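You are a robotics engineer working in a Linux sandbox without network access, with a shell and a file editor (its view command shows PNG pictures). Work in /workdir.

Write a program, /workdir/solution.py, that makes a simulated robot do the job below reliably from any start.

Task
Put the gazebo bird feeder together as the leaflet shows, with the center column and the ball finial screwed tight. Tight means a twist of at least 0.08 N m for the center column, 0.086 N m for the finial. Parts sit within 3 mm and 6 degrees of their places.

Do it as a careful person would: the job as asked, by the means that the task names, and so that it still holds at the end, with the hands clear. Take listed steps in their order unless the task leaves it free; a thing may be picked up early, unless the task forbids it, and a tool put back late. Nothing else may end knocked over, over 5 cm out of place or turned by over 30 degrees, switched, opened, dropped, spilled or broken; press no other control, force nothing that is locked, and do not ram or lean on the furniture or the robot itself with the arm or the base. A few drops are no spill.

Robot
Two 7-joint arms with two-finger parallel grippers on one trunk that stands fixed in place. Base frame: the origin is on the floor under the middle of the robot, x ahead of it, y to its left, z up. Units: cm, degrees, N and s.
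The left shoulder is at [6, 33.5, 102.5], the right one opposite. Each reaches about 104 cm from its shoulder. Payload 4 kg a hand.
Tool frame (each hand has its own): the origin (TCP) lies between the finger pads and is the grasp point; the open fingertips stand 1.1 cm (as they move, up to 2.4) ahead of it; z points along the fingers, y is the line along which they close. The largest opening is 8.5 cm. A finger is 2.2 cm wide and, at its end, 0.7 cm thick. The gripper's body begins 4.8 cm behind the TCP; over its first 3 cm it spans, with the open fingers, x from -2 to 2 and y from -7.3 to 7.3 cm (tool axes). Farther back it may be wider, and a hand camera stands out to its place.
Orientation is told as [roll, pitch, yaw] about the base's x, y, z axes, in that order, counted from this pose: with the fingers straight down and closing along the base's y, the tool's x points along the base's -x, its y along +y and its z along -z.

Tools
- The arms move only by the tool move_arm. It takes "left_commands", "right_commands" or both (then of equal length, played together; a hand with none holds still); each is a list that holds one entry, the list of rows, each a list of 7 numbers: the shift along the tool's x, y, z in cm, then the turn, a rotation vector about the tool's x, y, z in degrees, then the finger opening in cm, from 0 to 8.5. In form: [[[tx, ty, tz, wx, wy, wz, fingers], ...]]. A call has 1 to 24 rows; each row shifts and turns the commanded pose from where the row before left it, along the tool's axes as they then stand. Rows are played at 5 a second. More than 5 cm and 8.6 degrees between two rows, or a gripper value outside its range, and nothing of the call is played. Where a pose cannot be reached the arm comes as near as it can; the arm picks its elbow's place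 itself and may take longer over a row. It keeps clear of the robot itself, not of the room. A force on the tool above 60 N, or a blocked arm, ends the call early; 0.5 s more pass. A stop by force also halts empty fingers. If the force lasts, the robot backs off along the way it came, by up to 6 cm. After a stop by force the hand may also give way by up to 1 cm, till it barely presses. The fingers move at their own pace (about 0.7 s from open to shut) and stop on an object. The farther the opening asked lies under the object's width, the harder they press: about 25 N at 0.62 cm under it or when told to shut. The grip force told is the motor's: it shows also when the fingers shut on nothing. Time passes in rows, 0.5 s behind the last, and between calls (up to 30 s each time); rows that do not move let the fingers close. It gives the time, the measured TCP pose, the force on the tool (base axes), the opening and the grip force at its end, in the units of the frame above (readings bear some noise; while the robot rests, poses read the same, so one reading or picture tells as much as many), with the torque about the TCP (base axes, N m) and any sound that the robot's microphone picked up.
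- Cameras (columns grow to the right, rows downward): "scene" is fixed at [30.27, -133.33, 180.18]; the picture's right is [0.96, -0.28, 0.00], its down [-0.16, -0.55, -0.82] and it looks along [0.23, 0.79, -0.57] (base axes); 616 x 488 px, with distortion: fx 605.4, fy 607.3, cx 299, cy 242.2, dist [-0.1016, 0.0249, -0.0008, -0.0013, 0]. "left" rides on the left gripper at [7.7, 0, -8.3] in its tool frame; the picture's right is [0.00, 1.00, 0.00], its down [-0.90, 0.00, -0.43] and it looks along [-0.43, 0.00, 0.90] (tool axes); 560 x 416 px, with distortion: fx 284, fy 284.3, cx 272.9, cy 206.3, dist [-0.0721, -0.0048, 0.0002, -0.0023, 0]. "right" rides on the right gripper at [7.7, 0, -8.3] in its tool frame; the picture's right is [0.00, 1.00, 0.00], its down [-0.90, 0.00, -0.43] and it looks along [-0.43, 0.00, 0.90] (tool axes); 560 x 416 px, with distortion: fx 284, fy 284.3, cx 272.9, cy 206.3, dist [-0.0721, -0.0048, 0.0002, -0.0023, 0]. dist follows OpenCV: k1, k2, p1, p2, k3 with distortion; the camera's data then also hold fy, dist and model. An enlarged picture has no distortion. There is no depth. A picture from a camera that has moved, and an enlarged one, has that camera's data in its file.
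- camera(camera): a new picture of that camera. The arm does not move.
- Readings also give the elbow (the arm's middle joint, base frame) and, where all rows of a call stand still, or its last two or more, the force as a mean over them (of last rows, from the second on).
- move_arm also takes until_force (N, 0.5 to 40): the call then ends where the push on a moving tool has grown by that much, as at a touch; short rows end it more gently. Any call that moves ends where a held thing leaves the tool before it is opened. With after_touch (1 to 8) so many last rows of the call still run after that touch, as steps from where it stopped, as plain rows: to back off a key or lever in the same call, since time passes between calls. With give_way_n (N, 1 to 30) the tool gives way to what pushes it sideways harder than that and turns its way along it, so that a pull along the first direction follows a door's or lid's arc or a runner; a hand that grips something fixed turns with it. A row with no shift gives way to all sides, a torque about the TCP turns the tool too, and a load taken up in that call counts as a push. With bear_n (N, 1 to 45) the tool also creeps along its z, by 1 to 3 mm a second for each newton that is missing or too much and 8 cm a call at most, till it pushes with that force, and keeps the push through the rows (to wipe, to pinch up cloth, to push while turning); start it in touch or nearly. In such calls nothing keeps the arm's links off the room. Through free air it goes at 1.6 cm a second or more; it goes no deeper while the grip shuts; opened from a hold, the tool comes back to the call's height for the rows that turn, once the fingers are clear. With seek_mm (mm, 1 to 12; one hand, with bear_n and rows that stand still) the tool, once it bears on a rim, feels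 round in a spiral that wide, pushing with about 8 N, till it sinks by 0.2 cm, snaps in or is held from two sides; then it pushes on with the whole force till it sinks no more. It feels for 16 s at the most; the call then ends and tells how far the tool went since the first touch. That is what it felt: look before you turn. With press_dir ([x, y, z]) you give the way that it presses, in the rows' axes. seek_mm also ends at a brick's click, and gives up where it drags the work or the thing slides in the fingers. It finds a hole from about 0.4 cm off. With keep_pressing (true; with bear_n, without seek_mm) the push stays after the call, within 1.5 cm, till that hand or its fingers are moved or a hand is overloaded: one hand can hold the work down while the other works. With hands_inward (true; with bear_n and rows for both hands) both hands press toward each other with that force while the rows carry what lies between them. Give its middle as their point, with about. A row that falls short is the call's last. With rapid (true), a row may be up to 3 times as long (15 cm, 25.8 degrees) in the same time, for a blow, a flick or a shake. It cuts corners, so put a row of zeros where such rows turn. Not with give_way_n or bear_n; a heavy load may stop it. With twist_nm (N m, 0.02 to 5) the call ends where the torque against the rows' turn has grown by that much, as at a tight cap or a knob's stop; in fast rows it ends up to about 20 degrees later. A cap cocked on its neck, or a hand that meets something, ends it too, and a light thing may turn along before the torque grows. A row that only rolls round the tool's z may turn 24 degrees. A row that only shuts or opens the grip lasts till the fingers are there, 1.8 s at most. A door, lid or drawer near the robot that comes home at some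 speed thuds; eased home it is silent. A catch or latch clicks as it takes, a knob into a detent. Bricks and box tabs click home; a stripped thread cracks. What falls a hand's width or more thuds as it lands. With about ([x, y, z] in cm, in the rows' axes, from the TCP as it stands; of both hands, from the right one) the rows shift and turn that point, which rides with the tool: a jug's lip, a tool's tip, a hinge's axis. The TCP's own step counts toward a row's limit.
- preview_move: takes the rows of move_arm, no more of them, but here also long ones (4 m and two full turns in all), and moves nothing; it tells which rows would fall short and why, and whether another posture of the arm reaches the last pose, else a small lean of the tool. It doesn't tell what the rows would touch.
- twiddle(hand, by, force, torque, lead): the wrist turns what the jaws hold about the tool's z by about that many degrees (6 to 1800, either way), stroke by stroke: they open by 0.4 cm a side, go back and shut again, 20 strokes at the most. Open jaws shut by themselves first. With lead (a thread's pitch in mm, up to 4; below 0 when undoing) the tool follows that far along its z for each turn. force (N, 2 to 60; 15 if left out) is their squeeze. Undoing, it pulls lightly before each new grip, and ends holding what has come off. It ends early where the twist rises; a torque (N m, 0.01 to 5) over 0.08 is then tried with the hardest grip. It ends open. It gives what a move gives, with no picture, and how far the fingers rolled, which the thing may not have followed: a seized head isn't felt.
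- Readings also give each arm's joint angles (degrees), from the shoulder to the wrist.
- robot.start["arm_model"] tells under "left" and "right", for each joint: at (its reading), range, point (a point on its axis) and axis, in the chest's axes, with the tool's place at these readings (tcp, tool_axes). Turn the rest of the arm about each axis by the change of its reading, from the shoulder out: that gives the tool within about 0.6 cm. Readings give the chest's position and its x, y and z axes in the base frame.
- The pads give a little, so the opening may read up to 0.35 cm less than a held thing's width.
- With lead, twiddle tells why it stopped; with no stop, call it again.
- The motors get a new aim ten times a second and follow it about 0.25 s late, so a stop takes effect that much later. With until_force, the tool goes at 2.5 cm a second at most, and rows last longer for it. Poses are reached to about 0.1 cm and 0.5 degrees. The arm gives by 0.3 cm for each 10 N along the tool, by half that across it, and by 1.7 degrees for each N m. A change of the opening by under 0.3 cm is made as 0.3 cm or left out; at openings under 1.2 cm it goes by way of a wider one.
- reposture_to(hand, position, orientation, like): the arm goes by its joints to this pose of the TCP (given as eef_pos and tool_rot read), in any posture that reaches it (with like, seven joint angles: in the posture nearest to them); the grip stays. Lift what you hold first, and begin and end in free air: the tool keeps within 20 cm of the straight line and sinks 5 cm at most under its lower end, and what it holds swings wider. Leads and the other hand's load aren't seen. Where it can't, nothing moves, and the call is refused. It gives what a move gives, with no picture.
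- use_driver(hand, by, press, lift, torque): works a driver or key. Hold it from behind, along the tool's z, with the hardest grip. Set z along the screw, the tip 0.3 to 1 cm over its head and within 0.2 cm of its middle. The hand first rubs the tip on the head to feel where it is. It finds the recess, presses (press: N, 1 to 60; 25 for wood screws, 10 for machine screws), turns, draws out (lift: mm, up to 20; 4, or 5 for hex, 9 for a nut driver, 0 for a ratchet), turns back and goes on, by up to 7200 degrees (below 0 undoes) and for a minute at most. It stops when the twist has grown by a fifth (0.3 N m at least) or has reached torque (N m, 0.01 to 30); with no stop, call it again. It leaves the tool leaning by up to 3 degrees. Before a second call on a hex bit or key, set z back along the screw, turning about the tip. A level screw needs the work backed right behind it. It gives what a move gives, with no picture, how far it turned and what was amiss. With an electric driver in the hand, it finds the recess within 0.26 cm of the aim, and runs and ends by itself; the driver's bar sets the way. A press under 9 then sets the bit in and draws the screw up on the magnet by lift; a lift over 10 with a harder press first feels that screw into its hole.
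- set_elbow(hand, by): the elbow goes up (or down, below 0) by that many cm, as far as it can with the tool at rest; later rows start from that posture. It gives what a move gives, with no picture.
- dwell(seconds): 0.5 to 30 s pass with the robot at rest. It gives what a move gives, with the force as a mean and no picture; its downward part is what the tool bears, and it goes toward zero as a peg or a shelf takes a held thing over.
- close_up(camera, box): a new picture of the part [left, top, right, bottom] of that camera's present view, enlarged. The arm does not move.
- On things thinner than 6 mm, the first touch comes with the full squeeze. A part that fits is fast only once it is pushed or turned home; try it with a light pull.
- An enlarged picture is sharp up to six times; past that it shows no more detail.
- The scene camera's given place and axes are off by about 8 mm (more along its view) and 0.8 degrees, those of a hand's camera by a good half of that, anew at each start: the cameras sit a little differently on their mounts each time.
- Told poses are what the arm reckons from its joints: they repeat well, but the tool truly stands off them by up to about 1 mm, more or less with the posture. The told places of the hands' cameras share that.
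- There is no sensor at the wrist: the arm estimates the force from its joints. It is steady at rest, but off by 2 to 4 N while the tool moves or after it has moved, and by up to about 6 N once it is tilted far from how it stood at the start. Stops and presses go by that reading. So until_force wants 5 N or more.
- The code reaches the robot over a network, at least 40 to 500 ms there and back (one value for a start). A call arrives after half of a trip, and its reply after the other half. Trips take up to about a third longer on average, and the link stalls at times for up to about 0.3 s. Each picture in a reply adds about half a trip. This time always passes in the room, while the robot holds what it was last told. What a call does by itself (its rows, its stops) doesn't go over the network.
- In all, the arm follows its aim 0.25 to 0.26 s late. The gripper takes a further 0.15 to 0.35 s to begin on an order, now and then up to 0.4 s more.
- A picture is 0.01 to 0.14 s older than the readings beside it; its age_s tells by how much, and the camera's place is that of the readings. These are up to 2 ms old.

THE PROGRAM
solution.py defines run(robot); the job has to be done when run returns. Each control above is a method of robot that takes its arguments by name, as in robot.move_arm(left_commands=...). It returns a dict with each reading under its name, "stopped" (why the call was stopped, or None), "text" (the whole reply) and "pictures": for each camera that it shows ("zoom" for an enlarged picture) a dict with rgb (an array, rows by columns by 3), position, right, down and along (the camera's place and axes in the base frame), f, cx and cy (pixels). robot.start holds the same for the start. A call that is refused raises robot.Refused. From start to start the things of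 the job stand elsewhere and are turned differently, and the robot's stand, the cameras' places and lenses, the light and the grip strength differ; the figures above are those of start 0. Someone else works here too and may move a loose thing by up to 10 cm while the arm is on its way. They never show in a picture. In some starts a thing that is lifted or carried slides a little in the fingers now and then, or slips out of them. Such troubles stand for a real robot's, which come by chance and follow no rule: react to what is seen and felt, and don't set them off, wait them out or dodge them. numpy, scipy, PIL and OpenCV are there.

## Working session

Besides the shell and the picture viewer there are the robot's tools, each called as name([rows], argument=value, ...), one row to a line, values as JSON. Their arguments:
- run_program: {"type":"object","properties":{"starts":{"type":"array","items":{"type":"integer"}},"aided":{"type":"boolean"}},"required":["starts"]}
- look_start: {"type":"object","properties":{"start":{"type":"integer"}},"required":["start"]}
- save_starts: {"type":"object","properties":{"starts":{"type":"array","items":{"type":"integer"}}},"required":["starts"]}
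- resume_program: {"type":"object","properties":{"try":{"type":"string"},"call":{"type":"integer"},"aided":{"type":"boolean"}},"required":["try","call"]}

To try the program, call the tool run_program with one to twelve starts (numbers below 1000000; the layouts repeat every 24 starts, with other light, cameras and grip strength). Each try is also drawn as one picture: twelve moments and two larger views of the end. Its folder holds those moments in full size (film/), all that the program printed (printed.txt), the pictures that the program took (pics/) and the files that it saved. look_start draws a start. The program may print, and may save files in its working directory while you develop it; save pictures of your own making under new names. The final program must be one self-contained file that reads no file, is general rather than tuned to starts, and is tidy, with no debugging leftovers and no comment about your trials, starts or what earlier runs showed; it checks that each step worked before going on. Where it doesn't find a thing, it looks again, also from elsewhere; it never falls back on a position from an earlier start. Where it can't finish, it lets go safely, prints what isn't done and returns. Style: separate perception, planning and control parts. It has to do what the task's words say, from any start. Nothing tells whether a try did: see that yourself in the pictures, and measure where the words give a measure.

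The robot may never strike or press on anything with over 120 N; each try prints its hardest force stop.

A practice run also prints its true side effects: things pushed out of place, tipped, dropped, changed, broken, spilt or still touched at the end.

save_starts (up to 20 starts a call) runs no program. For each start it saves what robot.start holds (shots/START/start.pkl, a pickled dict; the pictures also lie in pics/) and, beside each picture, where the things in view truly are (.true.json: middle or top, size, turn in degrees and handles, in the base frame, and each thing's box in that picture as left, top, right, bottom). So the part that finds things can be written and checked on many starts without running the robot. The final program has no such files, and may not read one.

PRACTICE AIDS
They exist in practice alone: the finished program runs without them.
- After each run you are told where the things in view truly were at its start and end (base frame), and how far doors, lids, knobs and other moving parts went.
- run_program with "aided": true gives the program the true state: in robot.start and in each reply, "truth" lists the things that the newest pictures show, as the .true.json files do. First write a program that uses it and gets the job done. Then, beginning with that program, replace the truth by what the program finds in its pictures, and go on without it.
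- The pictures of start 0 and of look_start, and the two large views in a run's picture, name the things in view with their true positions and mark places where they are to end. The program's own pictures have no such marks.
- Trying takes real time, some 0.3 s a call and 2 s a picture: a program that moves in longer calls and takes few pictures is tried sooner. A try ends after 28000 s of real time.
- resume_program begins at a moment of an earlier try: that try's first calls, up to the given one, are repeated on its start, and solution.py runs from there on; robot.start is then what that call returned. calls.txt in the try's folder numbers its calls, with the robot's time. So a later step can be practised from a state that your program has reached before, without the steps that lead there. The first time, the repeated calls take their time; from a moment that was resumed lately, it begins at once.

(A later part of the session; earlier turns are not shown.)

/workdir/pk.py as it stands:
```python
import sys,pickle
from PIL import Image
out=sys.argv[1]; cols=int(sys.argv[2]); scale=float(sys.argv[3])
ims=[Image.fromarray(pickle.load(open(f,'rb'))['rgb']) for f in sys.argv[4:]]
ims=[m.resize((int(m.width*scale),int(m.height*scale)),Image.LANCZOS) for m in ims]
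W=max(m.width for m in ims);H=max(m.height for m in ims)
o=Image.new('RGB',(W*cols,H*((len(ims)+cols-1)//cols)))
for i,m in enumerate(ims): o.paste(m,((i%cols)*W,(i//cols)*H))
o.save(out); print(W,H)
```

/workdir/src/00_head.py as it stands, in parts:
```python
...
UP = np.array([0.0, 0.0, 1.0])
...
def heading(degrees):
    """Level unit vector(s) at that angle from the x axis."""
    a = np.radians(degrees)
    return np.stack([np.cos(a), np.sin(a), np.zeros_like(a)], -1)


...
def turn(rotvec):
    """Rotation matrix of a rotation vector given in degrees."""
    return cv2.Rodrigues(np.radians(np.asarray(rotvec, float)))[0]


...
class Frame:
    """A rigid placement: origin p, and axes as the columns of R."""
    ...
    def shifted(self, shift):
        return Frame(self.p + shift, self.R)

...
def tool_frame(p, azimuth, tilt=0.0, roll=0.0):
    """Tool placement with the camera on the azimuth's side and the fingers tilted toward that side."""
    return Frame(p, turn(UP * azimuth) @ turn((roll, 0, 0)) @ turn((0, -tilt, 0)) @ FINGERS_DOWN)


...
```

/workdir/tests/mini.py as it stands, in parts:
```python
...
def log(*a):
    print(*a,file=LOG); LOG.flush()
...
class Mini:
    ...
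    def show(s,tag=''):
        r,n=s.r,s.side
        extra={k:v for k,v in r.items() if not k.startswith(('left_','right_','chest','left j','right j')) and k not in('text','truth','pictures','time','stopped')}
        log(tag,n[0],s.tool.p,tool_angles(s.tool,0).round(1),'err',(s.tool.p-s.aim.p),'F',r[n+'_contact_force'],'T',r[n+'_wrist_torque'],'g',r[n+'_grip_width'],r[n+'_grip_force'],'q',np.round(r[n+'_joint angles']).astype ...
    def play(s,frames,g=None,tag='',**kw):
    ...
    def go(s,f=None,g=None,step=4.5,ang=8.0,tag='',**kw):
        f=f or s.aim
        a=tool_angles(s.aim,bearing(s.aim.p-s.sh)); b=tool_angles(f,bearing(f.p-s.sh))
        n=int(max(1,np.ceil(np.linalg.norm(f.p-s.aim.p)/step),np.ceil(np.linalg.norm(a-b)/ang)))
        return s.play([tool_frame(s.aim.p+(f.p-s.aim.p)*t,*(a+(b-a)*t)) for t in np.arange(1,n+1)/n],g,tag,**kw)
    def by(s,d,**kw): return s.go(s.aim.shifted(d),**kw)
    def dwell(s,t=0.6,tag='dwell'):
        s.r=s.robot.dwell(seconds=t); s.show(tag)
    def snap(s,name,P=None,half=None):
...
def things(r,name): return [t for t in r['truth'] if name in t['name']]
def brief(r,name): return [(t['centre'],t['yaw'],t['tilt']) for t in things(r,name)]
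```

View /workdir/m1.png

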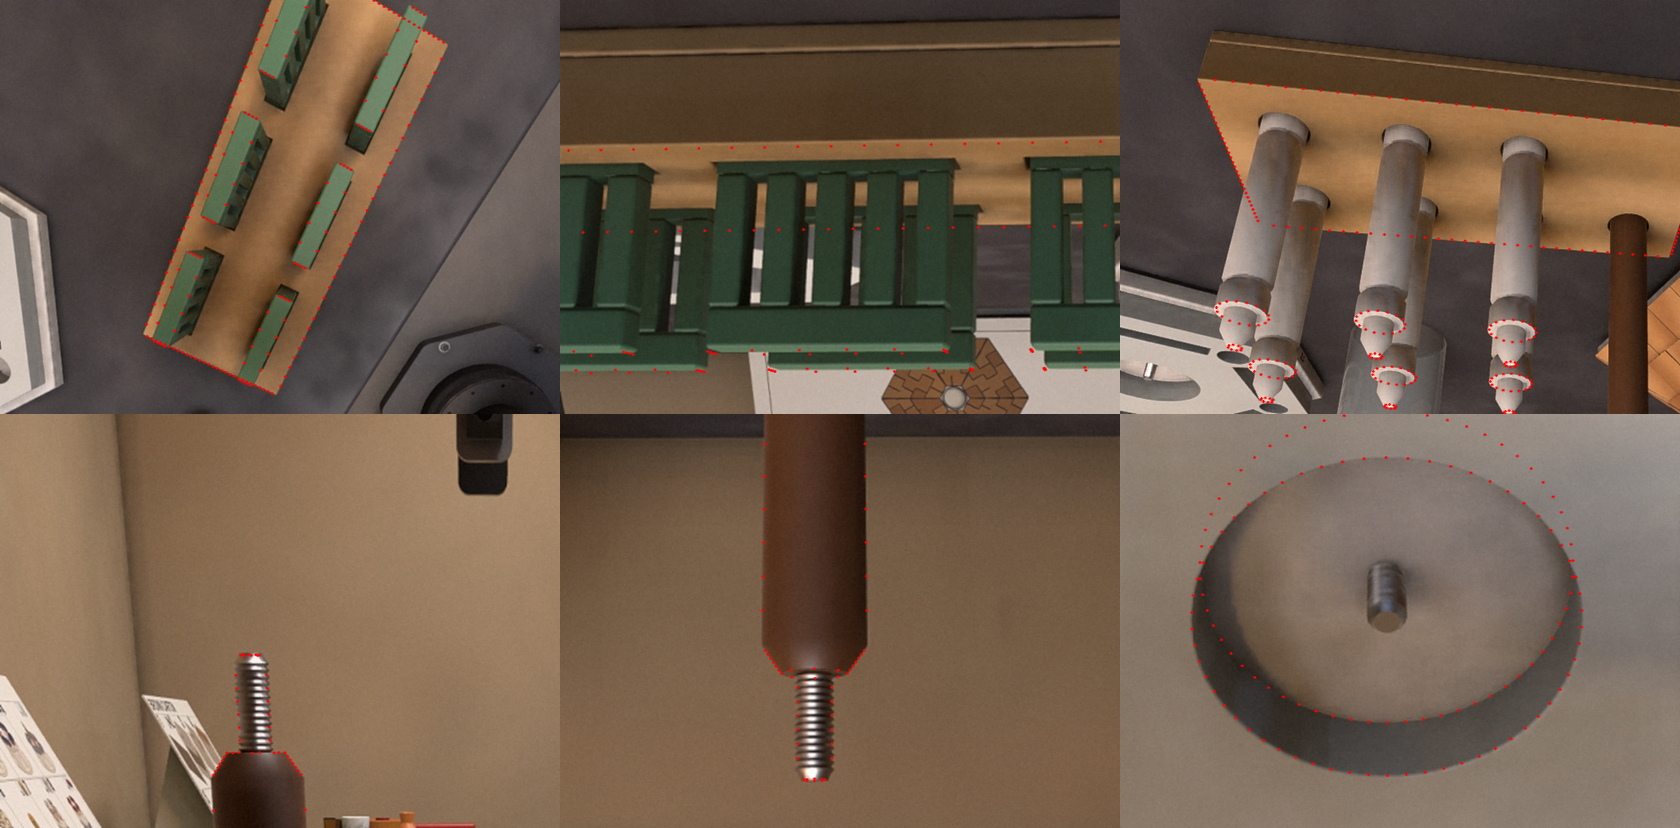

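```bash
cd /workdir
cat > tests/t2.py <<'EOF'
def run(robot):
    L,R=Mini(robot,'left'),Mini(robot,'right')
    def tr(n): log(n,brief(robot.camera(camera='scene'),n))
    L.go(tool_frame((50,35,112),0,0))
    R.go(tool_frame((55,-10,105),0,0))
    c=np.array([74.71,-1.36])
    def grasp(c,a,z): return tool_frame((*(c+5.5*heading(a)[:2]),z),a-90)
    R.go(grasp(c,206,86),g=7.5); R.go(grasp(c,206,77.7),until_force=10); R.dwell()
    R.go(g=4); R.dwell()
    c2=np.array([66.5,3.5])
    for k in (.33,.66,1): R.go(grasp(c+(c2-c)*k,206,77.7),step=.5)
    c=c2
    for k in (1,2,3): R.play([grasp(c,206-(k-1)*15-3*j,77.7) for j in range(1,6)])
    tr('base')
    R.by((0,0,2),step=.5); R.dwell()
    tr('base')
    R.by((0,0,-2),step=.5); R.go(g=7.5); R.by((0,0,2),step=.5); R.dwell(); R.by((0,0,15))
    tr('base')
    R.go(tool_frame((58,-18,92),65,50))
    B=np.array(things(robot.camera(camera='scene'),'base')[0]['centre'])
    # column
    L.go(tool_frame((59.29,27.34,102),0,0),g=4); L.go(tool_frame((59.29,27.34,92.6),0,0)); L.go(g=0.5); L.dwell()
    L.by((0,0,3),step=.5); L.dwell(); L.by((0,0,10))
    L.go(tool_frame((60,5,105),-25,0))
    L.go(tool_frame((B[0],B[1],95.4),-25,0)); R.snap('col',(B[0],B[1],77),9);R.snap('col',(B[0],B[1],77),3); L.snap('col',(B[0],B[1],77),10); L.snap('col')
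EOF
cat src/00_head.py tests/mini.py tests/t2.py > solution.py
```

```text
(no output)
```

run_program(starts=[0], aided=true)

```text
start 0: the program ran to its end; ended at 62 s after 38 calls; force stops 0; side effects: feeder column is still touched; picture: runs/006_start0/film.png
truly, at the start (base frame, cm): feeder base middle [74.7, -1.3, 75.3], turned 176.0 degrees; gazebo post middle [54.4, 23.5, 80.0], turned -98.0 degrees; gazebo post middle [53.8, 19.1, 80.0], turned -98.0 degrees; gazebo post middle [53.2, 14.7, 80.0], turned -98.0 degrees; shingle roof middle [73.4, 36.1, 78.7], turned -88.0 degrees; gazebo post middle [58.6, 22.9, 80.0], turned -98.0 degrees; gazebo post middle [58.0, 18.5, 80.0], turned -98.0 degrees; gazebo post middle [57.4, 14.2, 80.0], turned -98.0 degrees; eave ring middle [76.8, -27.2, 74.7], turned 37.0 degrees; seed tube middle [74.1, 13.5, 78.8], turned 118.0 degrees; gazebo railing middle [55.1, -10.7, 77.3], turned -86.0 degrees; gazebo railing middle [55.5, -16.9, 77.3], turned -86.0 degrees; gazebo railing middle [55.9, -23.1, 77.3], turned -86.0 degrees; gazebo railing middle [59.5, -10.4, 77.3], turned -86.0 degrees; gazebo railing middle [59.9, -16.6, 77.3], turned -86.0 degrees; gazebo railing middle [60.3, -22.8, 77.3], turned -86.0 degrees
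truly, at the end (base frame, cm): feeder base middle [66.5, 3.7, 75.3], turned 131.0 degrees; gazebo post middle [54.4, 23.5, 80.0], turned -98.0 degrees; gazebo post middle [53.8, 19.1, 80.0], turned -98.0 degrees; gazebo post middle [53.2, 14.7, 80.0], turned -98.0 degrees; shingle roof middle [73.4, 36.1, 78.7], turned -88.0 degrees; gazebo post middle [58.6, 22.9, 80.0], turned -98.0 degrees; gazebo post middle [58.0, 18.5, 80.0], turned -98.0 degrees; gazebo post middle [57.4, 14.2, 80.0], turned -98.0 degrees; eave ring middle [76.8, -27.2, 74.7], turned 37.0 degrees; seed tube middle [74.1, 13.8, 78.8], turned 116.0 degrees; gazebo railing middle [55.1, -10.7, 77.3], turned -86.0 degrees; gazebo railing middle [55.5, -16.9, 77.3], turned -86.0 degrees; gazebo railing middle [55.9, -23.1, 77.3], turned -86.0 degrees; gazebo railing middle [59.5, -10.4, 77.3], turned -86.0 degrees; gazebo railing middle [59.9, -16.6, 77.3], turned -86.0 degrees; gazebo railing middle [60.3, -22.8, 77.3], turned -86.0 degrees
```

```bash
cd /workdir; P=runs/006_start0; cat $P/log.txt; python3 pk.py m1.png 2 1 $P/col*.pkl; tail -1 $P/calls.txt
```

```text
 l [ 50.02  35.04 112.12] [ 0.2  0.1 -0.2] err [0.02 0.04 0.12] F [0.1, -1.0, -0.6] T [0.16, 0.08, -0.08] g 8.51 0.0 q [ 0 17  4 72 -1 91  4] None 5.2 
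 r [ 54.96 -10.   105.  ] [-0.2 -0.  -0.1] err [-0.04  0.    0.  ] F [0.9, -0.8, 0.2] T [0.16, 0.4, -0.07] g 8.51 0.0 q [ 20  33 -11  61   6  87 -29] None 10.4 
 r [69.75 -3.77 85.94] [116.   -0.1  -0.1] err [-0.02  0.   -0.06] F [0.2, 0.5, -0.7] T [-0.09, 0.34, 0.03] g 7.51 0.0 q [ 19  69 -28  26  26  88  85] None 14.4 
 r [69.77 -3.8  77.66] [116.   -0.1  -0.1] err [ 0.   -0.03 -0.04] F [0.2, -1.6, -0.3] T [0.31, 0.1, -0.1] g 7.51 0.1 q [ 18  73 -29  33  29  78  82] None 18.3 
dwell r [69.78 -3.78 77.63] [116.   -0.1  -0.1] err [ 0.01 -0.01 -0.07] F [-0.2, -1.6, -0.1] T [0.31, 0.01, -0.1] g 7.51 0.0 q [ 18  73 -29  33  29  78  82] None 19.5 
 r [69.79 -3.74 77.64] [116.2  -0.1  -0.2] err [ 0.02  0.03 -0.06] F [-0.6, 0.4, 1.0] T [0.13, -0.22, 0.12] g 5.48 24.8 q [ 18  73 -29  34  29  77  82] None 20.9 
dwell r [69.75 -3.77 77.62] [116.1  -0.1  -0.1] err [-0.02  0.   -0.08] F [-3.8, 0.1, 0.5] T [-0.01, -0.38, -0.09] g 5.48 25.5 q [ 18  73 -29  33  29  78  82] None 22.1 
 r [67.04 -2.18 77.57] [116.   -0.1   0.2] err [-0.02 -0.01 -0.13] F [-2.0, 0.7, 2.0] T [-0.2, 0.05, 0.06] g 5.44 25.0 q [ 18  70 -29  41  29  74  78] None 24.8 
 r [64.39 -0.63 77.64] [116.   -0.1   0.2] err [ 0.04 -0.07 -0.06] F [-0.5, 1.0, -0.2] T [-0.28, 0.28, 0.09] g 5.44 24.9 q [ 19  67 -29  48  29  70  74] None 26.8 
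 r [61.5   1.22 77.57] [116.   -0.1   0.3] err [-0.06  0.13 -0.13] F [-1.7, -0.7, -0.6] T [0.13, 0.09, -0.05] g 5.44 24.4 q [ 21  65 -29  53  28  68  70] None 29.6 
 r [61.08  2.56 77.58] [101.2  -0.2   0.4] err [-0.02  0.11 -0.12] F [-0.2, -1.1, 1.8] T [0.18, 0.19, -0.12] g 5.44 24.7 q [ 24  65 -26  52  25  68  56] None 31.2 
 r [61.04  3.96 77.56] [85.9 -0.3  0.2] err [ 0.03  0.08 -0.14] F [-0.8, -0.5, -0.4] T [-0.05, 0.16, 0.09] g 5.44 24.4 q [ 26  66 -23  50  22  68  42] None 32.8 
 r [61.34  5.4  77.61] [71.  -0.2  0.2] err [ 0.04  0.11 -0.09] F [-0.6, -0.4, 0.8] T [0.14, 0.28, 0.06] g 5.44 24.9 q [ 28  67 -20  46  19  70  28] None 34.4 
base [([66.5, 3.7, 75.4], 131.0, 0)]
 r [61.3  5.4 79.7] [71.1 -0.1 -0.1] err [0.   0.11 0.  ] F [-1.2, 0.6, -2.8] T [-0.09, 0.13, -0.01] g 5.44 24.2 q [ 28  65 -20  45  19  72  28] None 36.1 
dwell r [61.3   5.38 79.72] [71.1 -0.1 -0.1] err [0.   0.09 0.02] F [-1.3, 1.0, -3.4] T [-0.15, 0.15, 0.06] g 5.44 25.2 q [ 28  65 -20  45  19  72  28] None 37.2 
base [([66.4, 3.6, 77.5], 131.0, 0)]
 r [61.36  5.36 77.73] [71.1 -0.1 -0.1] err [0.06 0.07 0.03] F [0.1, 1.0, -2.9] T [-0.18, 0.39, 0.06] g 5.44 25.0 q [ 28  67 -19  46  19  70  28] None 38.8 
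 r [61.41  5.42 77.64] [71.1 -0.1 -0.1] err [ 0.11  0.13 -0.06] F [0.5, -0.3, -0.3] T [0.14, 0.13, 0.16] g 7.51 0.1 q [ 28  67 -19  46  19  70  28] None 40.7 
 r [61.32  5.4  79.61] [71.1 -0.1 -0.1] err [ 0.02  0.11 -0.09] F [-0.2, -1.7, -1.0] T [0.07, 0.31, -0.28] g 7.51 0.0 q [ 28  65 -20  45  19  72  28] None 42.1 
dwell r [61.32  5.38 79.61] [71.1 -0.1 -0.1] err [ 0.02  0.09 -0.09] F [-0.2, -1.8, -1.1] T [0.07, 0.3, -0.28] g 7.51 0.0 q [ 28  65 -20  45  19  72  28] None 43.3 
 r [61.21  5.44 94.68] [71.1 -0.1 -0.1] err [-0.09  0.15 -0.02] F [1.5, -1.6, 0.5] T [0.26, 0.19, 0.16] g 7.51 0.0 q [ 30  60 -20  29  17  93  31] None 44.7 
base [([66.5, 3.7, 75.3], 131.0, 0)]
 r [ 57.95 -17.83  91.92] [65.2 49.7 -0.1] err [-0.05  0.17 -0.08] F [0.7, -2.1, 1.6] T [0.04, 0.36, 0.08] g 7.51 0.1 q [-48  56 -66 108   9  20  63] None 47.9 
 l [ 59.33  27.37 102.02] [ 0.1 -0.2  0. ] err [0.04 0.03 0.02] F [-1.3, 0.2, -0.2] T [-0.07, -0.25, -0.06] g 4.07 0.1 q [ 7 32  2 66 -1 81 -5] None 50.0 
 l [59.29 27.41 92.74] [ 0.1 -0.1  0. ] err [0.   0.07 0.14] F [-0.4, 1.0, 0.5] T [-0.14, 0.06, 0.07] g 4.07 0.1 q [ 7 36  2 78 -1 66 -5] None 51.2 
 l [59.26 27.41 92.71] [ 0.1 -0.2  0. ] err [-0.03  0.07  0.11] F [-0.7, 1.1, 0.1] T [-0.18, 0.02, 0.09] g 1.55 23.0 q [ 7 36  2 78 -1 66 -5] None 52.6 
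dwell l [59.26 27.41 92.71] [ 0.1 -0.2  0. ] err [-0.03  0.07  0.11] F [-0.7, 1.2, 0.0] T [-0.18, 0.02, 0.09] g 1.55 23.0 q [ 7 36  2 78 -1 66 -5] None 53.8 
 l [59.3  27.42 95.7 ] [ 0.1 -0.2  0. ] err [0.01 0.08 0.1 ] F [-0.3, -0.4, -1.1] T [0.12, -0.04, 0.07] g 1.55 22.3 q [ 7 35  2 75 -1 71 -5] None 55.5 
dwell l [59.3  27.42 95.66] [ 0.1 -0.2  0. ] err [0.01 0.08 0.06] F [-0.3, -0.4, -1.1] T [0.13, -0.03, 0.08] g 1.55 23.0 q [ 7 35  2 75 -1 71 -5] None 56.8 
 l [ 59.22  27.4  105.7 ] [ 0.1 -0.2  0. ] err [-0.07  0.06  0.1 ] F [0.8, 1.1, -1.8] T [-0.06, 0.08, 0.1] g 1.55 22.9 q [ 7 32  2 61 -1 87 -5] None 57.9 
 l [ 60.04   5.05 105.07] [-24.8   0.1   0.3] err [0.04 0.05 0.07] F [1.4, 1.2, -1.3] T [-0.14, 0.31, 0.13] g 1.55 22.9 q [26 45 -4 39  3 97 -4] None 59.5 
 l [66.56  3.71 95.42] [-24.7   0.1   0.1] err [0.06 0.01 0.02] F [-0.6, 0.3, 0.1] T [0.04, 0.02, 0.08] g 1.55 23.1 q [25 58 -3 28  3 93 -2] None 60.9 
560 416
38 61.4 s camera
```

View /workdir/m1.png

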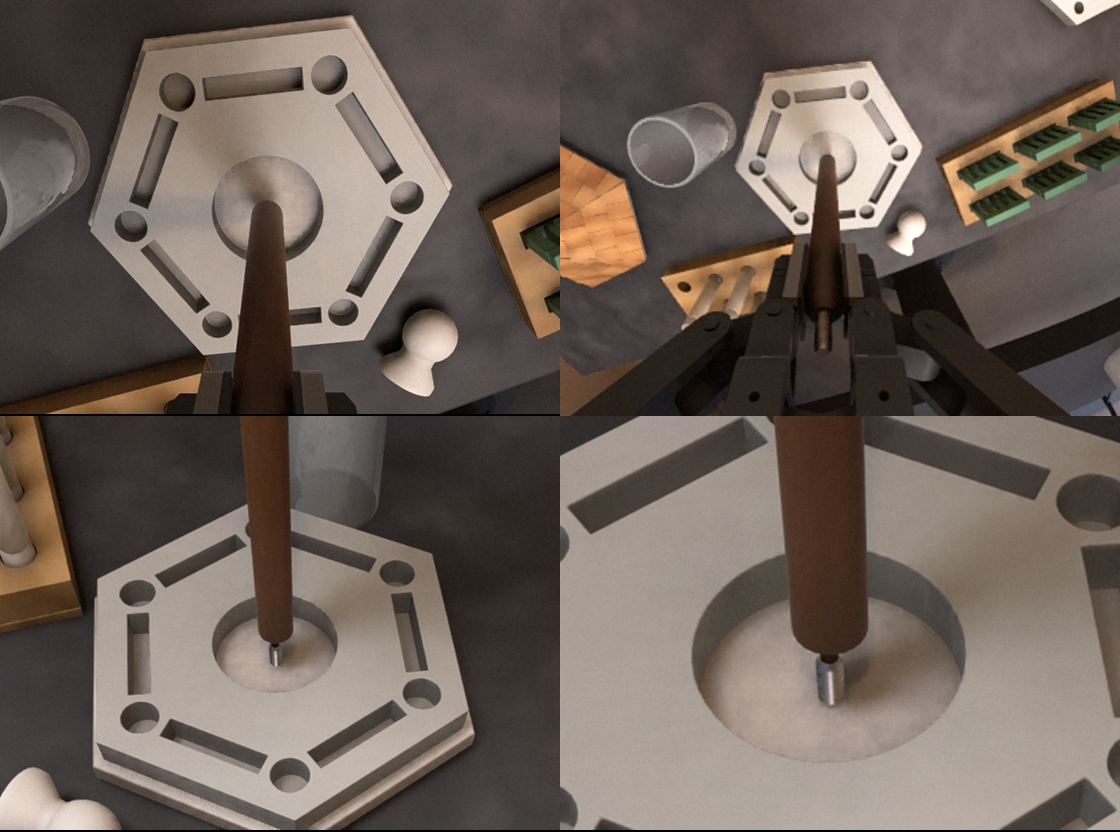

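```bash
cd /workdir
cat > tests/t3.py <<'EOF'
def run(robot):
    L,R=Mini(robot,'left'),Mini(robot,'right'); L.g=.5
    B=np.array([66.5,3.7,76.5])
    def see(): p=R.snap('col',B,2.5); log(brief(p,'base'))
    L.aim=tool_frame((B[0],B[1],95.4),-25,0)
    for k in range(8):
        L.by((0,0,-.2),until_force=6)
        if L.r['stopped'] or L.r['left_contact_force'][2]>5: break
    see()
    for by in (360,1800,1800,1800):
        L.r=robot.twiddle(hand='left',by=by,force=15,lead=1.0,torque=0.12); L.show('tw')
        see()
EOF
cat src/00_head.py tests/mini.py tests/t3.py > solution.py
```

```text
(no output)
```

resume_program(try="006_start0", call=38, aided=true)

```text
start 0: the program ran to its end; ended at 193 s after 17 calls; force stops 0; side effects: none; picture: runs/007_start0/film.png
truly, at the start (base frame, cm): feeder base middle [74.7, -1.3, 75.3], turned 176.0 degrees; gazebo post middle [54.4, 23.5, 80.0], turned -98.0 degrees; gazebo post middle [53.8, 19.1, 80.0], turned -98.0 degrees; gazebo post middle [53.2, 14.7, 80.0], turned -98.0 degrees; shingle roof middle [73.4, 36.1, 78.7], turned -88.0 degrees; gazebo post middle [58.6, 22.9, 80.0], turned -98.0 degrees; gazebo post middle [58.0, 18.5, 80.0], turned -98.0 degrees; gazebo post middle [57.4, 14.2, 80.0], turned -98.0 degrees; eave ring middle [76.8, -27.2, 74.7], turned 37.0 degrees; seed tube middle [74.1, 13.5, 78.8], turned 118.0 degrees; gazebo railing middle [55.1, -10.7, 77.3], turned -86.0 degrees; gazebo railing middle [55.5, -16.9, 77.3], turned -86.0 degrees; gazebo railing middle [55.9, -23.1, 77.3], turned -86.0 degrees; gazebo railing middle [59.5, -10.4, 77.3], turned -86.0 degrees; gazebo railing middle [59.9, -16.6, 77.3], turned -86.0 degrees; gazebo railing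 middle [60.3, -22.8, 77.3], turned -86.0 degrees
truly, at the end (base frame, cm): feeder base middle [66.8, 3.8, 75.3], turned 121.0 degrees; gazebo post middle [54.4, 23.5, 80.0], turned -98.0 degrees; gazebo post middle [53.8, 19.1, 80.0], turned -98.0 degrees; gazebo post middle [53.2, 14.7, 80.0], turned -98.0 degrees; shingle roof middle [73.4, 36.1, 78.7], turned -88.0 degrees; gazebo post middle [58.6, 22.9, 80.0], turned -98.0 degrees; gazebo post middle [58.0, 18.5, 80.0], turned -98.0 degrees; gazebo post middle [57.4, 14.2, 80.0], turned -98.0 degrees; eave ring middle [76.8, -27.2, 74.7], turned 37.0 degrees; seed tube middle [74.1, 13.8, 78.8], turned 116.0 degrees; gazebo railing middle [55.1, -10.7, 77.3], turned -86.0 degrees; gazebo railing middle [55.5, -16.9, 77.3], turned -86.0 degrees; gazebo railing middle [55.9, -23.1, 77.3], turned -86.0 degrees; gazebo railing middle [59.5, -10.4, 77.3], turned -86.0 degrees; gazebo railing middle [59.9, -16.6, 77.3], turned -86.0 degrees; gazebo railing middle [60.3, -22.8, 77.3], turned -86.0 degrees
```

```bash
cd /workdir; P=$(ls -d runs/* | tail -1); echo $P; cat $P/log.txt; python3 pk.py m1.png 5 .6 $P/col*.pkl; tail -1 $P/calls.txt
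```

```text
runs/007_start0
 l [66.54  3.71 95.27] [-24.7   0.1   0.1] err [0.04 0.01 0.07] F [-0.3, 0.0, -0.1] T [0.13, 0.05, 0.12] g 1.55 22.8 q [25 58 -3 29  3 93 -2] None 62.3 
 l [66.52  3.71 95.11] [-24.7   0.1   0.1] err [0.02 0.01 0.11] F [-0.1, -0.6, -0.6] T [0.22, 0.11, 0.07] g 1.55 23.1 q [25 58 -3 29  3 92 -2] None 63.1 
 l [66.53  3.7  94.87] [-24.7   0.1   0.1] err [0.03 0.   0.07] F [-0.2, -0.2, 0.0] T [0.17, 0.09, 0.1] g 1.55 23.3 q [25 58 -3 30  3 92 -2] None 63.9 
 l [66.56  3.7  94.66] [-24.7   0.1   0.1] err [0.06 0.   0.06] F [0.7, -0.4, -0.3] T [0.19, 0.18, 0.14] g 1.55 23.1 q [25 58 -3 30  3 92 -2] None 64.7 
 l [66.53  3.71 94.47] [-24.7   0.1   0.1] err [0.03 0.01 0.07] F [0.8, -0.5, -0.6] T [0.22, 0.27, 0.12] g 1.55 23.0 q [25 58 -3 30  3 91 -2] None 65.5 
 l [66.53  3.72 94.26] [-24.7   0.1   0.1] err [0.03 0.02 0.06] F [0.4, -0.8, -0.9] T [0.25, 0.22, 0.09] g 1.55 23.5 q [25 58 -3 31  3 91 -2] None 66.3 
 l [66.54  3.7  94.13] [-24.7   0.1   0.1] err [0.04 0.   0.13] F [0.4, -0.6, -1.1] T [0.23, 0.22, 0.03] g 1.55 23.0 q [25 58 -3 31  3 91 -2] None 67.1 
 l [66.53  3.71 93.79] [-24.7   0.1   0.1] err [ 0.03  0.01 -0.01] F [0.4, -0.9, -3.3] T [0.3, 0.25, 0.08] g 1.55 23.3 q [25 58 -3 32  3 90 -2] None 68.6 
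[([66.5, 3.7, 75.3], 131.0, 0)]
tw l [66.56  3.74 93.66] [-25.   -0.    0.1] err [ 0.06  0.04 -0.14] F [1.2, 0.7, 0.1] T [0.01, 0.2, 0.01] g 2.48 0.2 q [25 58 -2 32  2 90 -1] None 101.1 {'fingers rolled': 360.0, 'strokes': 4}
[([66.5, 3.8, 75.3], 128.0, 0)]
tw l [66.79  3.81 93.3 ] [-84.   -0.7  -0.1] err [ 0.29  0.11 -0.5 ] F [-0.4, 0.2, -1.9] T [0.08, 0.0, 0.13] g 2.48 0.1 q [24 60 -9 30  9 91 56] the twist at the wrist rose to the torque asked for 169.7 {'fingers rolled': 816.0, 'strokes': 7}
[([66.8, 3.8, 75.3], 121.0, 0)]
tw l [66.79  3.8  93.3 ] [-85.5  -0.7  -0.1] err [ 0.29  0.1  -0.5 ] F [0.4, 0.1, -0.6] T [0.09, 0.05, -0.06] g 2.48 0.0 q [ 24  60 -10  30   9  91  57] the twist at the wrist rose to the torque asked for 181.2 {'fingers rolled': 2.0, 'strokes': 2}
[([66.8, 3.8, 75.3], 121.0, 0)]
tw l [66.79  3.79 93.3 ] [-86.   -0.7  -0.1] err [ 0.29  0.09 -0.5 ] F [-0.4, 0.7, -1.2] T [-0.01, -0.07, 0.02] g 2.48 0.0 q [ 24  60 -10  30   9  91  58] the twist at the wrist rose to the torque asked for 192.7 {'fingers rolled': 0.0, 'strokes': 2}
[([66.8, 3.8, 75.3], 121.0, 0)]
336 248
55 192.8 s close_up
```

View /workdir/m1.png

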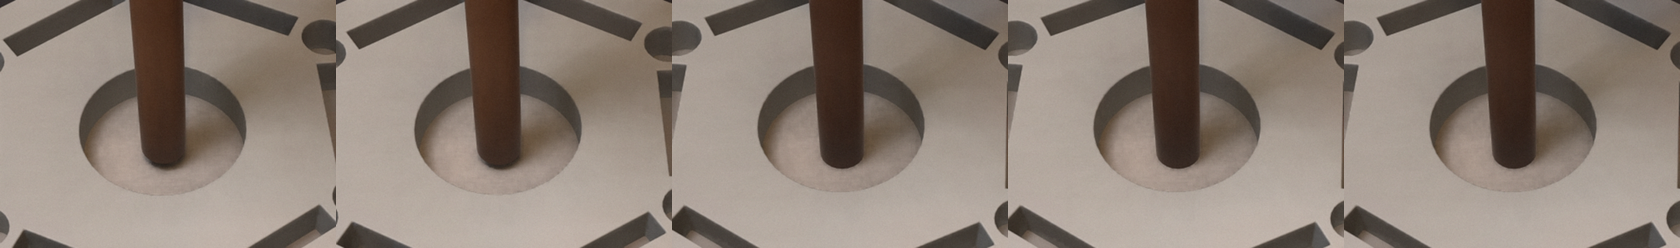

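```bash
cd /workdir
cat > tests/t4.py <<'EOF'
def run(robot):
    L,R=Mini(robot,'left'),Mini(robot,'right')
    def tr(n): log(n,brief(robot.camera(camera='scene'),n))
    def roll(a,n,**kw): L.play([L.aim*Frame(R=turn((0,0,a*(k+1)/n))) for k in range(n)],**kw)
    log('free'); roll(-40,5)
    for k in range(4): roll(5,5)
    log('gripped'); L.go(g=0)
    for k in range(5): roll(5,5)
    tr('base')
    for t in (.2,.3):
        L.r=robot.twiddle(hand='left',by=90,force=15,lead=1.0,torque=t); L.show('tw%s'%t); tr('base')
    b=things(robot.camera(camera='scene'),'base')[0]
    a=b['yaw']+30; a=a+60*round((-110-a)/60)
    P=np.array(b['centre'])+7.4*heading(a); P[2]=76.6
    f=tool_frame(P,65,35); f=f.shifted(-f.R[:,2]*2.3+UP*.65)
    R.go(f.shifted(UP*4),g=0); R.go(f.shifted(UP*.2))
    R.play([R.aim]*8,bear_n=25,keep_pressing=True,press_dir=[float(x) for x in -R.aim.R[2]])
    for t in (.2,.3,.4,.55,.8,1.2):
        L.r=robot.twiddle(hand='left',by=90,force=15,lead=1.0,torque=t); L.show('tw%s'%t); tr('base')
EOF
cat src/00_head.py tests/mini.py tests/t4.py > solution.py
```

```text
(no output)
```

resume_program(try="007_start0", call=55, aided=true)

```text
start 0: the program ran to its end; ended at 352 s after 32 calls; force stops 0; side effects: feeder deck is still touched; picture: runs/008_start0/film.png
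truly, at the start (base frame, cm): feeder base middle [74.7, -1.3, 75.3], turned 176.0 degrees; gazebo post middle [54.4, 23.5, 80.0], turned -98.0 degrees; gazebo post middle [53.8, 19.1, 80.0], turned -98.0 degrees; gazebo post middle [53.2, 14.7, 80.0], turned -98.0 degrees; shingle roof middle [73.4, 36.1, 78.7], turned -88.0 degrees; gazebo post middle [58.6, 22.9, 80.0], turned -98.0 degrees; gazebo post middle [58.0, 18.5, 80.0], turned -98.0 degrees; gazebo post middle [57.4, 14.2, 80.0], turned -98.0 degrees; eave ring middle [76.8, -27.2, 74.7], turned 37.0 degrees; seed tube middle [74.1, 13.5, 78.8], turned 118.0 degrees; gazebo railing middle [55.1, -10.7, 77.3], turned -86.0 degrees; gazebo railing middle [55.5, -16.9, 77.3], turned -86.0 degrees; gazebo railing middle [55.9, -23.1, 77.3], turned -86.0 degrees; gazebo railing middle [59.5, -10.4, 77.3], turned -86.0 degrees; gazebo railing middle [59.9, -16.6, 77.3], turned -86.0 degrees; gazebo railing middle [60.3, -22.8, 77.3], turned -86.0 degrees
truly, at the end (base frame, cm): feeder base middle [67.3, 4.0, 75.3], turned 44.0 degrees; gazebo post middle [54.4, 23.5, 80.0], turned -98.0 degrees; gazebo post middle [53.8, 19.1, 80.0], turned -98.0 degrees; gazebo post middle [53.2, 14.7, 80.0], turned -98.0 degrees; shingle roof middle [73.4, 36.1, 78.7], turned -88.0 degrees; gazebo post middle [58.6, 22.9, 80.0], turned -98.0 degrees; gazebo post middle [58.0, 18.5, 80.0], turned -98.0 degrees; gazebo post middle [57.4, 14.2, 80.0], turned -98.0 degrees; eave ring middle [76.8, -27.2, 74.7], turned 37.0 degrees; seed tube middle [74.6, 14.0, 78.8], turned 119.0 degrees; gazebo railing middle [55.1, -10.7, 77.3], turned -86.0 degrees; gazebo railing middle [55.5, -16.9, 77.3], turned -86.0 degrees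; gazebo railing middle [55.9, -23.1, 77.3], turned -86.0 degrees; gazebo railing middle [59.5, -10.4, 77.3], turned -86.0 degrees; gazebo railing middle [59.9, -16.6, 77.3], turned -86.0 degrees; gazebo railing middle [60.3, -22.8, 77.3], turned -86.0 degrees
```

```bash
cd /workdir; P=$(ls -d runs/* | tail -1); echo $P; sed 's/err.*F/F/; s/q \[[^]]*\]//' $P/log.txt
```

```text
runs/008_start0
free
 l [66.72  3.8  93.29] [-45.7  -0.7   0.5] F [-0.6, -0.1, -0.6] T [0.07, -0.05, 0.01] g 2.48 0.1  None 194.6 
 l [66.73  3.83 93.27] [-50.8  -0.8   0.6] F [0.0, 1.2, -0.4] T [-0.05, 0.01, 0.05] g 2.48 0.1  None 196.2 
 l [66.78  3.83 93.32] [-55.8  -0.5   0.2] F [1.0, 0.1, -0.2] T [0.07, 0.24, -0.09] g 2.48 0.1  None 197.8 
 l [66.76  3.81 93.29] [-60.8  -0.5   0.2] F [0.6, -0.2, 0.2] T [0.15, 0.15, -0.12] g 2.48 0.0  None 199.4 
 l [66.76  3.81 93.29] [-65.6  -0.6   0.3] F [0.0, 0.6, -0.6] T [-0.03, 0.03, -0.1] g 2.48 0.0  None 201.0 
gripped
 l [66.76  3.81 93.29] [-65.6  -0.6   0.2] F [0.1, 0.6, -0.6] T [-0.02, 0.05, -0.1] g 1.59 25.0  None 202.2 
 l [66.75  3.86 93.29] [-70.5  -0.6   0.1] F [0.2, 2.0, -1.2] T [-0.15, 0.11, 0.08] g 1.59 24.6  None 203.8 
 l [66.81  3.84 93.29] [-75.7  -0.6   0.1] F [1.4, 1.0, -1.5] T [0.02, 0.09, -0.02] g 1.59 25.0  None 205.4 
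 l [66.84  3.85 93.29] [-80.6  -0.6   0.1] F [0.5, 0.7, 0.2] T [0.01, 0.2, 0.09] g 1.55 24.2  None 207.0 
 l [66.75  3.78 93.29] [-85.5  -0.6   0. ] F [-0.2, 0.1, -0.5] T [0.01, 0.28, 0.11] g 1.55 25.2  None 208.6 
 l [66.75  3.82 93.29] [-90.7  -0.6   0. ] F [-0.5, 0.1, -1.3] T [0.09, 0.14, 0.21] g 1.59 24.7  None 210.2 
base [([66.8, 3.7, 75.3], 119.0, 0)]
tw0.2 l [66.77  3.73 93.28] [179.2   0.1  -0.5] F [0.2, 1.2, -0.7] T [0.02, 0.18, 0.08] g 2.48 0.1  None 217.5 {'fingers rolled': 90.0, 'strokes': 2}
base [([67.3, 3.7, 75.3], 102.0, 0)]
tw0.3 l [66.93  3.67 93.21] [-150.8   -0.3   -0.1] F [-0.7, 0.0, 0.2] T [0.15, 0.1, 0.04] g 2.44 0.1  None 238.8 {'fingers rolled': 90.0, 'strokes': 2}
base [([66.8, 3.7, 75.3], 46.0, 0)]
 r [64.47 -4.83 83.31] [64.9 35.4 -0.2] F [-0.1, -0.4, 1.0] T [-0.01, 0.33, 0.11] g 0.0 18.0  None 241.2 
 r [64.45 -4.82 79.48] [65.  35.4 -0.2] F [0.3, -0.7, -1.3] T [0.09, 0.13, 0.02] g 0.0 18.2  None 242.1 
 r [64.45 -4.86 78.99] [65.1 35.8 -0.3] F [-7.8, -6.8, 25.4] T [-0.25, 0.67, 0.06] g 0.0 18.1  None 244.3 
tw0.2 l [66.84  3.72 93.23] [179.3  -0.2   0.1] F [-0.8, 2.5, -0.5] T [-0.24, 0.04, 0.07] g 2.48 0.0  None 260.2 {'fingers rolled': 90.0, 'strokes': 2}
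base [([66.9, 3.7, 75.3], 46.0, 0)]
tw0.3 l [66.88  3.74 93.32] [-150.3   -0.7    0.1] F [0.1, -0.1, -0.7] T [0.01, 0.03, 0.01] g 2.48 0.1  None 282.0 {'fingers rolled': 90.0, 'strokes': 2}
base [([66.9, 3.7, 75.3], 46.0, 0)]
tw0.4 l [66.92  3.88 93.28] [179.8  -0.7   0. ] F [0.6, 0.9, -0.6] T [-0.09, 0.2, 0.13] g 2.48 0.0  None 296.4 {'fingers rolled': 90.0, 'strokes': 2}
base [([66.8, 3.8, 75.3], 47.0, 0)]
tw0.55 l [67.04  3.76 93.35] [-150.1   -0.8    0.3] F [-0.7, 0.7, -1.0] T [-0.1, -0.17, 0.13] g 2.48 0.1  None 316.7 {'fingers rolled': 90.0, 'strokes': 2}
base [([67.0, 3.9, 75.3], 45.0, 0)]
tw0.8 l [67.29  3.79 93.28] [-179.8   -1.1    0. ] F [-1.3, 1.0, 0.0] T [-0.12, -0.16, 0.08] g 2.48 0.0  None 330.8 {'fingers rolled': 90.0, 'strokes': 2}
base [([67.1, 3.9, 75.3], 45.0, 0)]
tw1.2 l [67.38  3.93 93.26] [-149.8   -1.2    0.2] F [-0.1, 0.0, -0.2] T [0.08, 0.05, -0.02] g 2.48 0.0  None 351.8 {'fingers rolled': 90.0, 'strokes': 2}
base [([67.3, 4.0, 75.3], 44.0, 0)]
```

```bash
cd /workdir; cat > tests/t5.py <<'EOF'
def run(robot):
    L,R=Mini(robot,'left'),Mini(robot,'right')
    def tr(n): log(n,brief(robot.camera(camera='scene'),n))
    def roll(a,n,**kw): L.play([L.aim*Frame(R=turn((0,0,a*(k+1)/n))) for k in range(n)],**kw)
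    L.go(tool_frame(L.aim.p,40,0))
    b=things(robot.camera(camera='scene'),'base')[0]
    a=b['yaw']+30; a=a+60*round((-110-a)/60)
    P=np.array(b['centre'])+7.4*heading(a); P[2]=76.6
    f=tool_frame(P,65,35); f=f.shifted(-f.R[:,2]*2.3+UP*.65)
    R.go(f.shifted(UP*4),g=0); R.go(f.shifted(UP*.2))
    R.play([R.aim]*8,bear_n=25,keep_pressing=True,press_dir=[float(x) for x in -R.aim.R[2]])
    log('free back'); 
    for k in range(3): roll(-4,4)
    L.go(g=0); log('undo')
    for k in range(8): roll(-3,3)
    roll(-40,5)
    log('redo'); roll(20,5)
    for k in range(16): roll(5,3)
    roll(-90,10)
    for t in (.3,.5,.8,1.3):
        L.r=robot.twiddle(hand='left',by=200,force=60,lead=1.0,torque=t); L.show('tw%s'%t); tr('base')
EOF
cat src/00_head.py tests/mini.py tests/t5.py > solution.py
```

```text
(no output)
```

resume_program(try="007_start0", call=55, aided=true)

```text
start 0: the program ran to its end; ended at 314 s after 44 calls; force stops 0; side effects: feeder deck is still touched; picture: runs/009_start0/film.png
truly, at the start (base frame, cm): feeder base middle [74.7, -1.3, 75.3], turned 176.0 degrees; gazebo post middle [54.4, 23.5, 80.0], turned -98.0 degrees; gazebo post middle [53.8, 19.1, 80.0], turned -98.0 degrees; gazebo post middle [53.2, 14.7, 80.0], turned -98.0 degrees; shingle roof middle [73.4, 36.1, 78.7], turned -88.0 degrees; gazebo post middle [58.6, 22.9, 80.0], turned -98.0 degrees; gazebo post middle [58.0, 18.5, 80.0], turned -98.0 degrees; gazebo post middle [57.4, 14.2, 80.0], turned -98.0 degrees; eave ring middle [76.8, -27.2, 74.7], turned 37.0 degrees; seed tube middle [74.1, 13.5, 78.8], turned 118.0 degrees; gazebo railing middle [55.1, -10.7, 77.3], turned -86.0 degrees; gazebo railing middle [55.5, -16.9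, 77.3], turned -86.0 degrees; gazebo railing middle [55.9, -23.1, 77.3], turned -86.0 degrees; gazebo railing middle [59.5, -10.4, 77.3], turned -86.0 degrees; gazebo railing middle [59.9, -16.6, 77.3], turned -86.0 degrees; gazebo railing middle [60.3, -22.8, 77.3], turned -86.0 degrees
truly, at the end (base frame, cm): feeder base middle [66.8, 3.8, 75.3], turned 121.0 degrees; gazebo post middle [54.4, 23.5, 80.0], turned -98.0 degrees; gazebo post middle [53.8, 19.1, 80.0], turned -98.0 degrees; gazebo post middle [53.2, 14.7, 80.0], turned -98.0 degrees; shingle roof middle [73.4, 36.1, 78.7], turned -88.0 degrees; gazebo post middle [58.6, 22.9, 80.0], turned -98.0 degrees; gazebo post middle [58.0, 18.5, 80.0], turned -98.0 degrees; gazebo post middle [57.4, 14.2, 80.0], turned -98.0 degrees; eave ring middle [76.8, -27.2, 74.7], turned 37.0 degrees; seed tube middle [74.2, 13.8, 78.8], turned 116.0 degrees; gazebo railing middle [55.1, -10.7, 77.3], turned -86.0 degrees; gazebo railing middle [55.5, -16.9, 77.3], turned -86.0 degrees; gazebo railing middle [55.9, -23.1, 77.3], turned -86.0 degrees; gazebo railing middle [59.5, -10.4, 77.3], turned -86.0 degrees; gazebo railing middle [59.9, -16.6, 77.3], turned -86.0 degrees; gazebo railing middle [60.3, -22.8, 77.3], turned -86.0 degrees
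```

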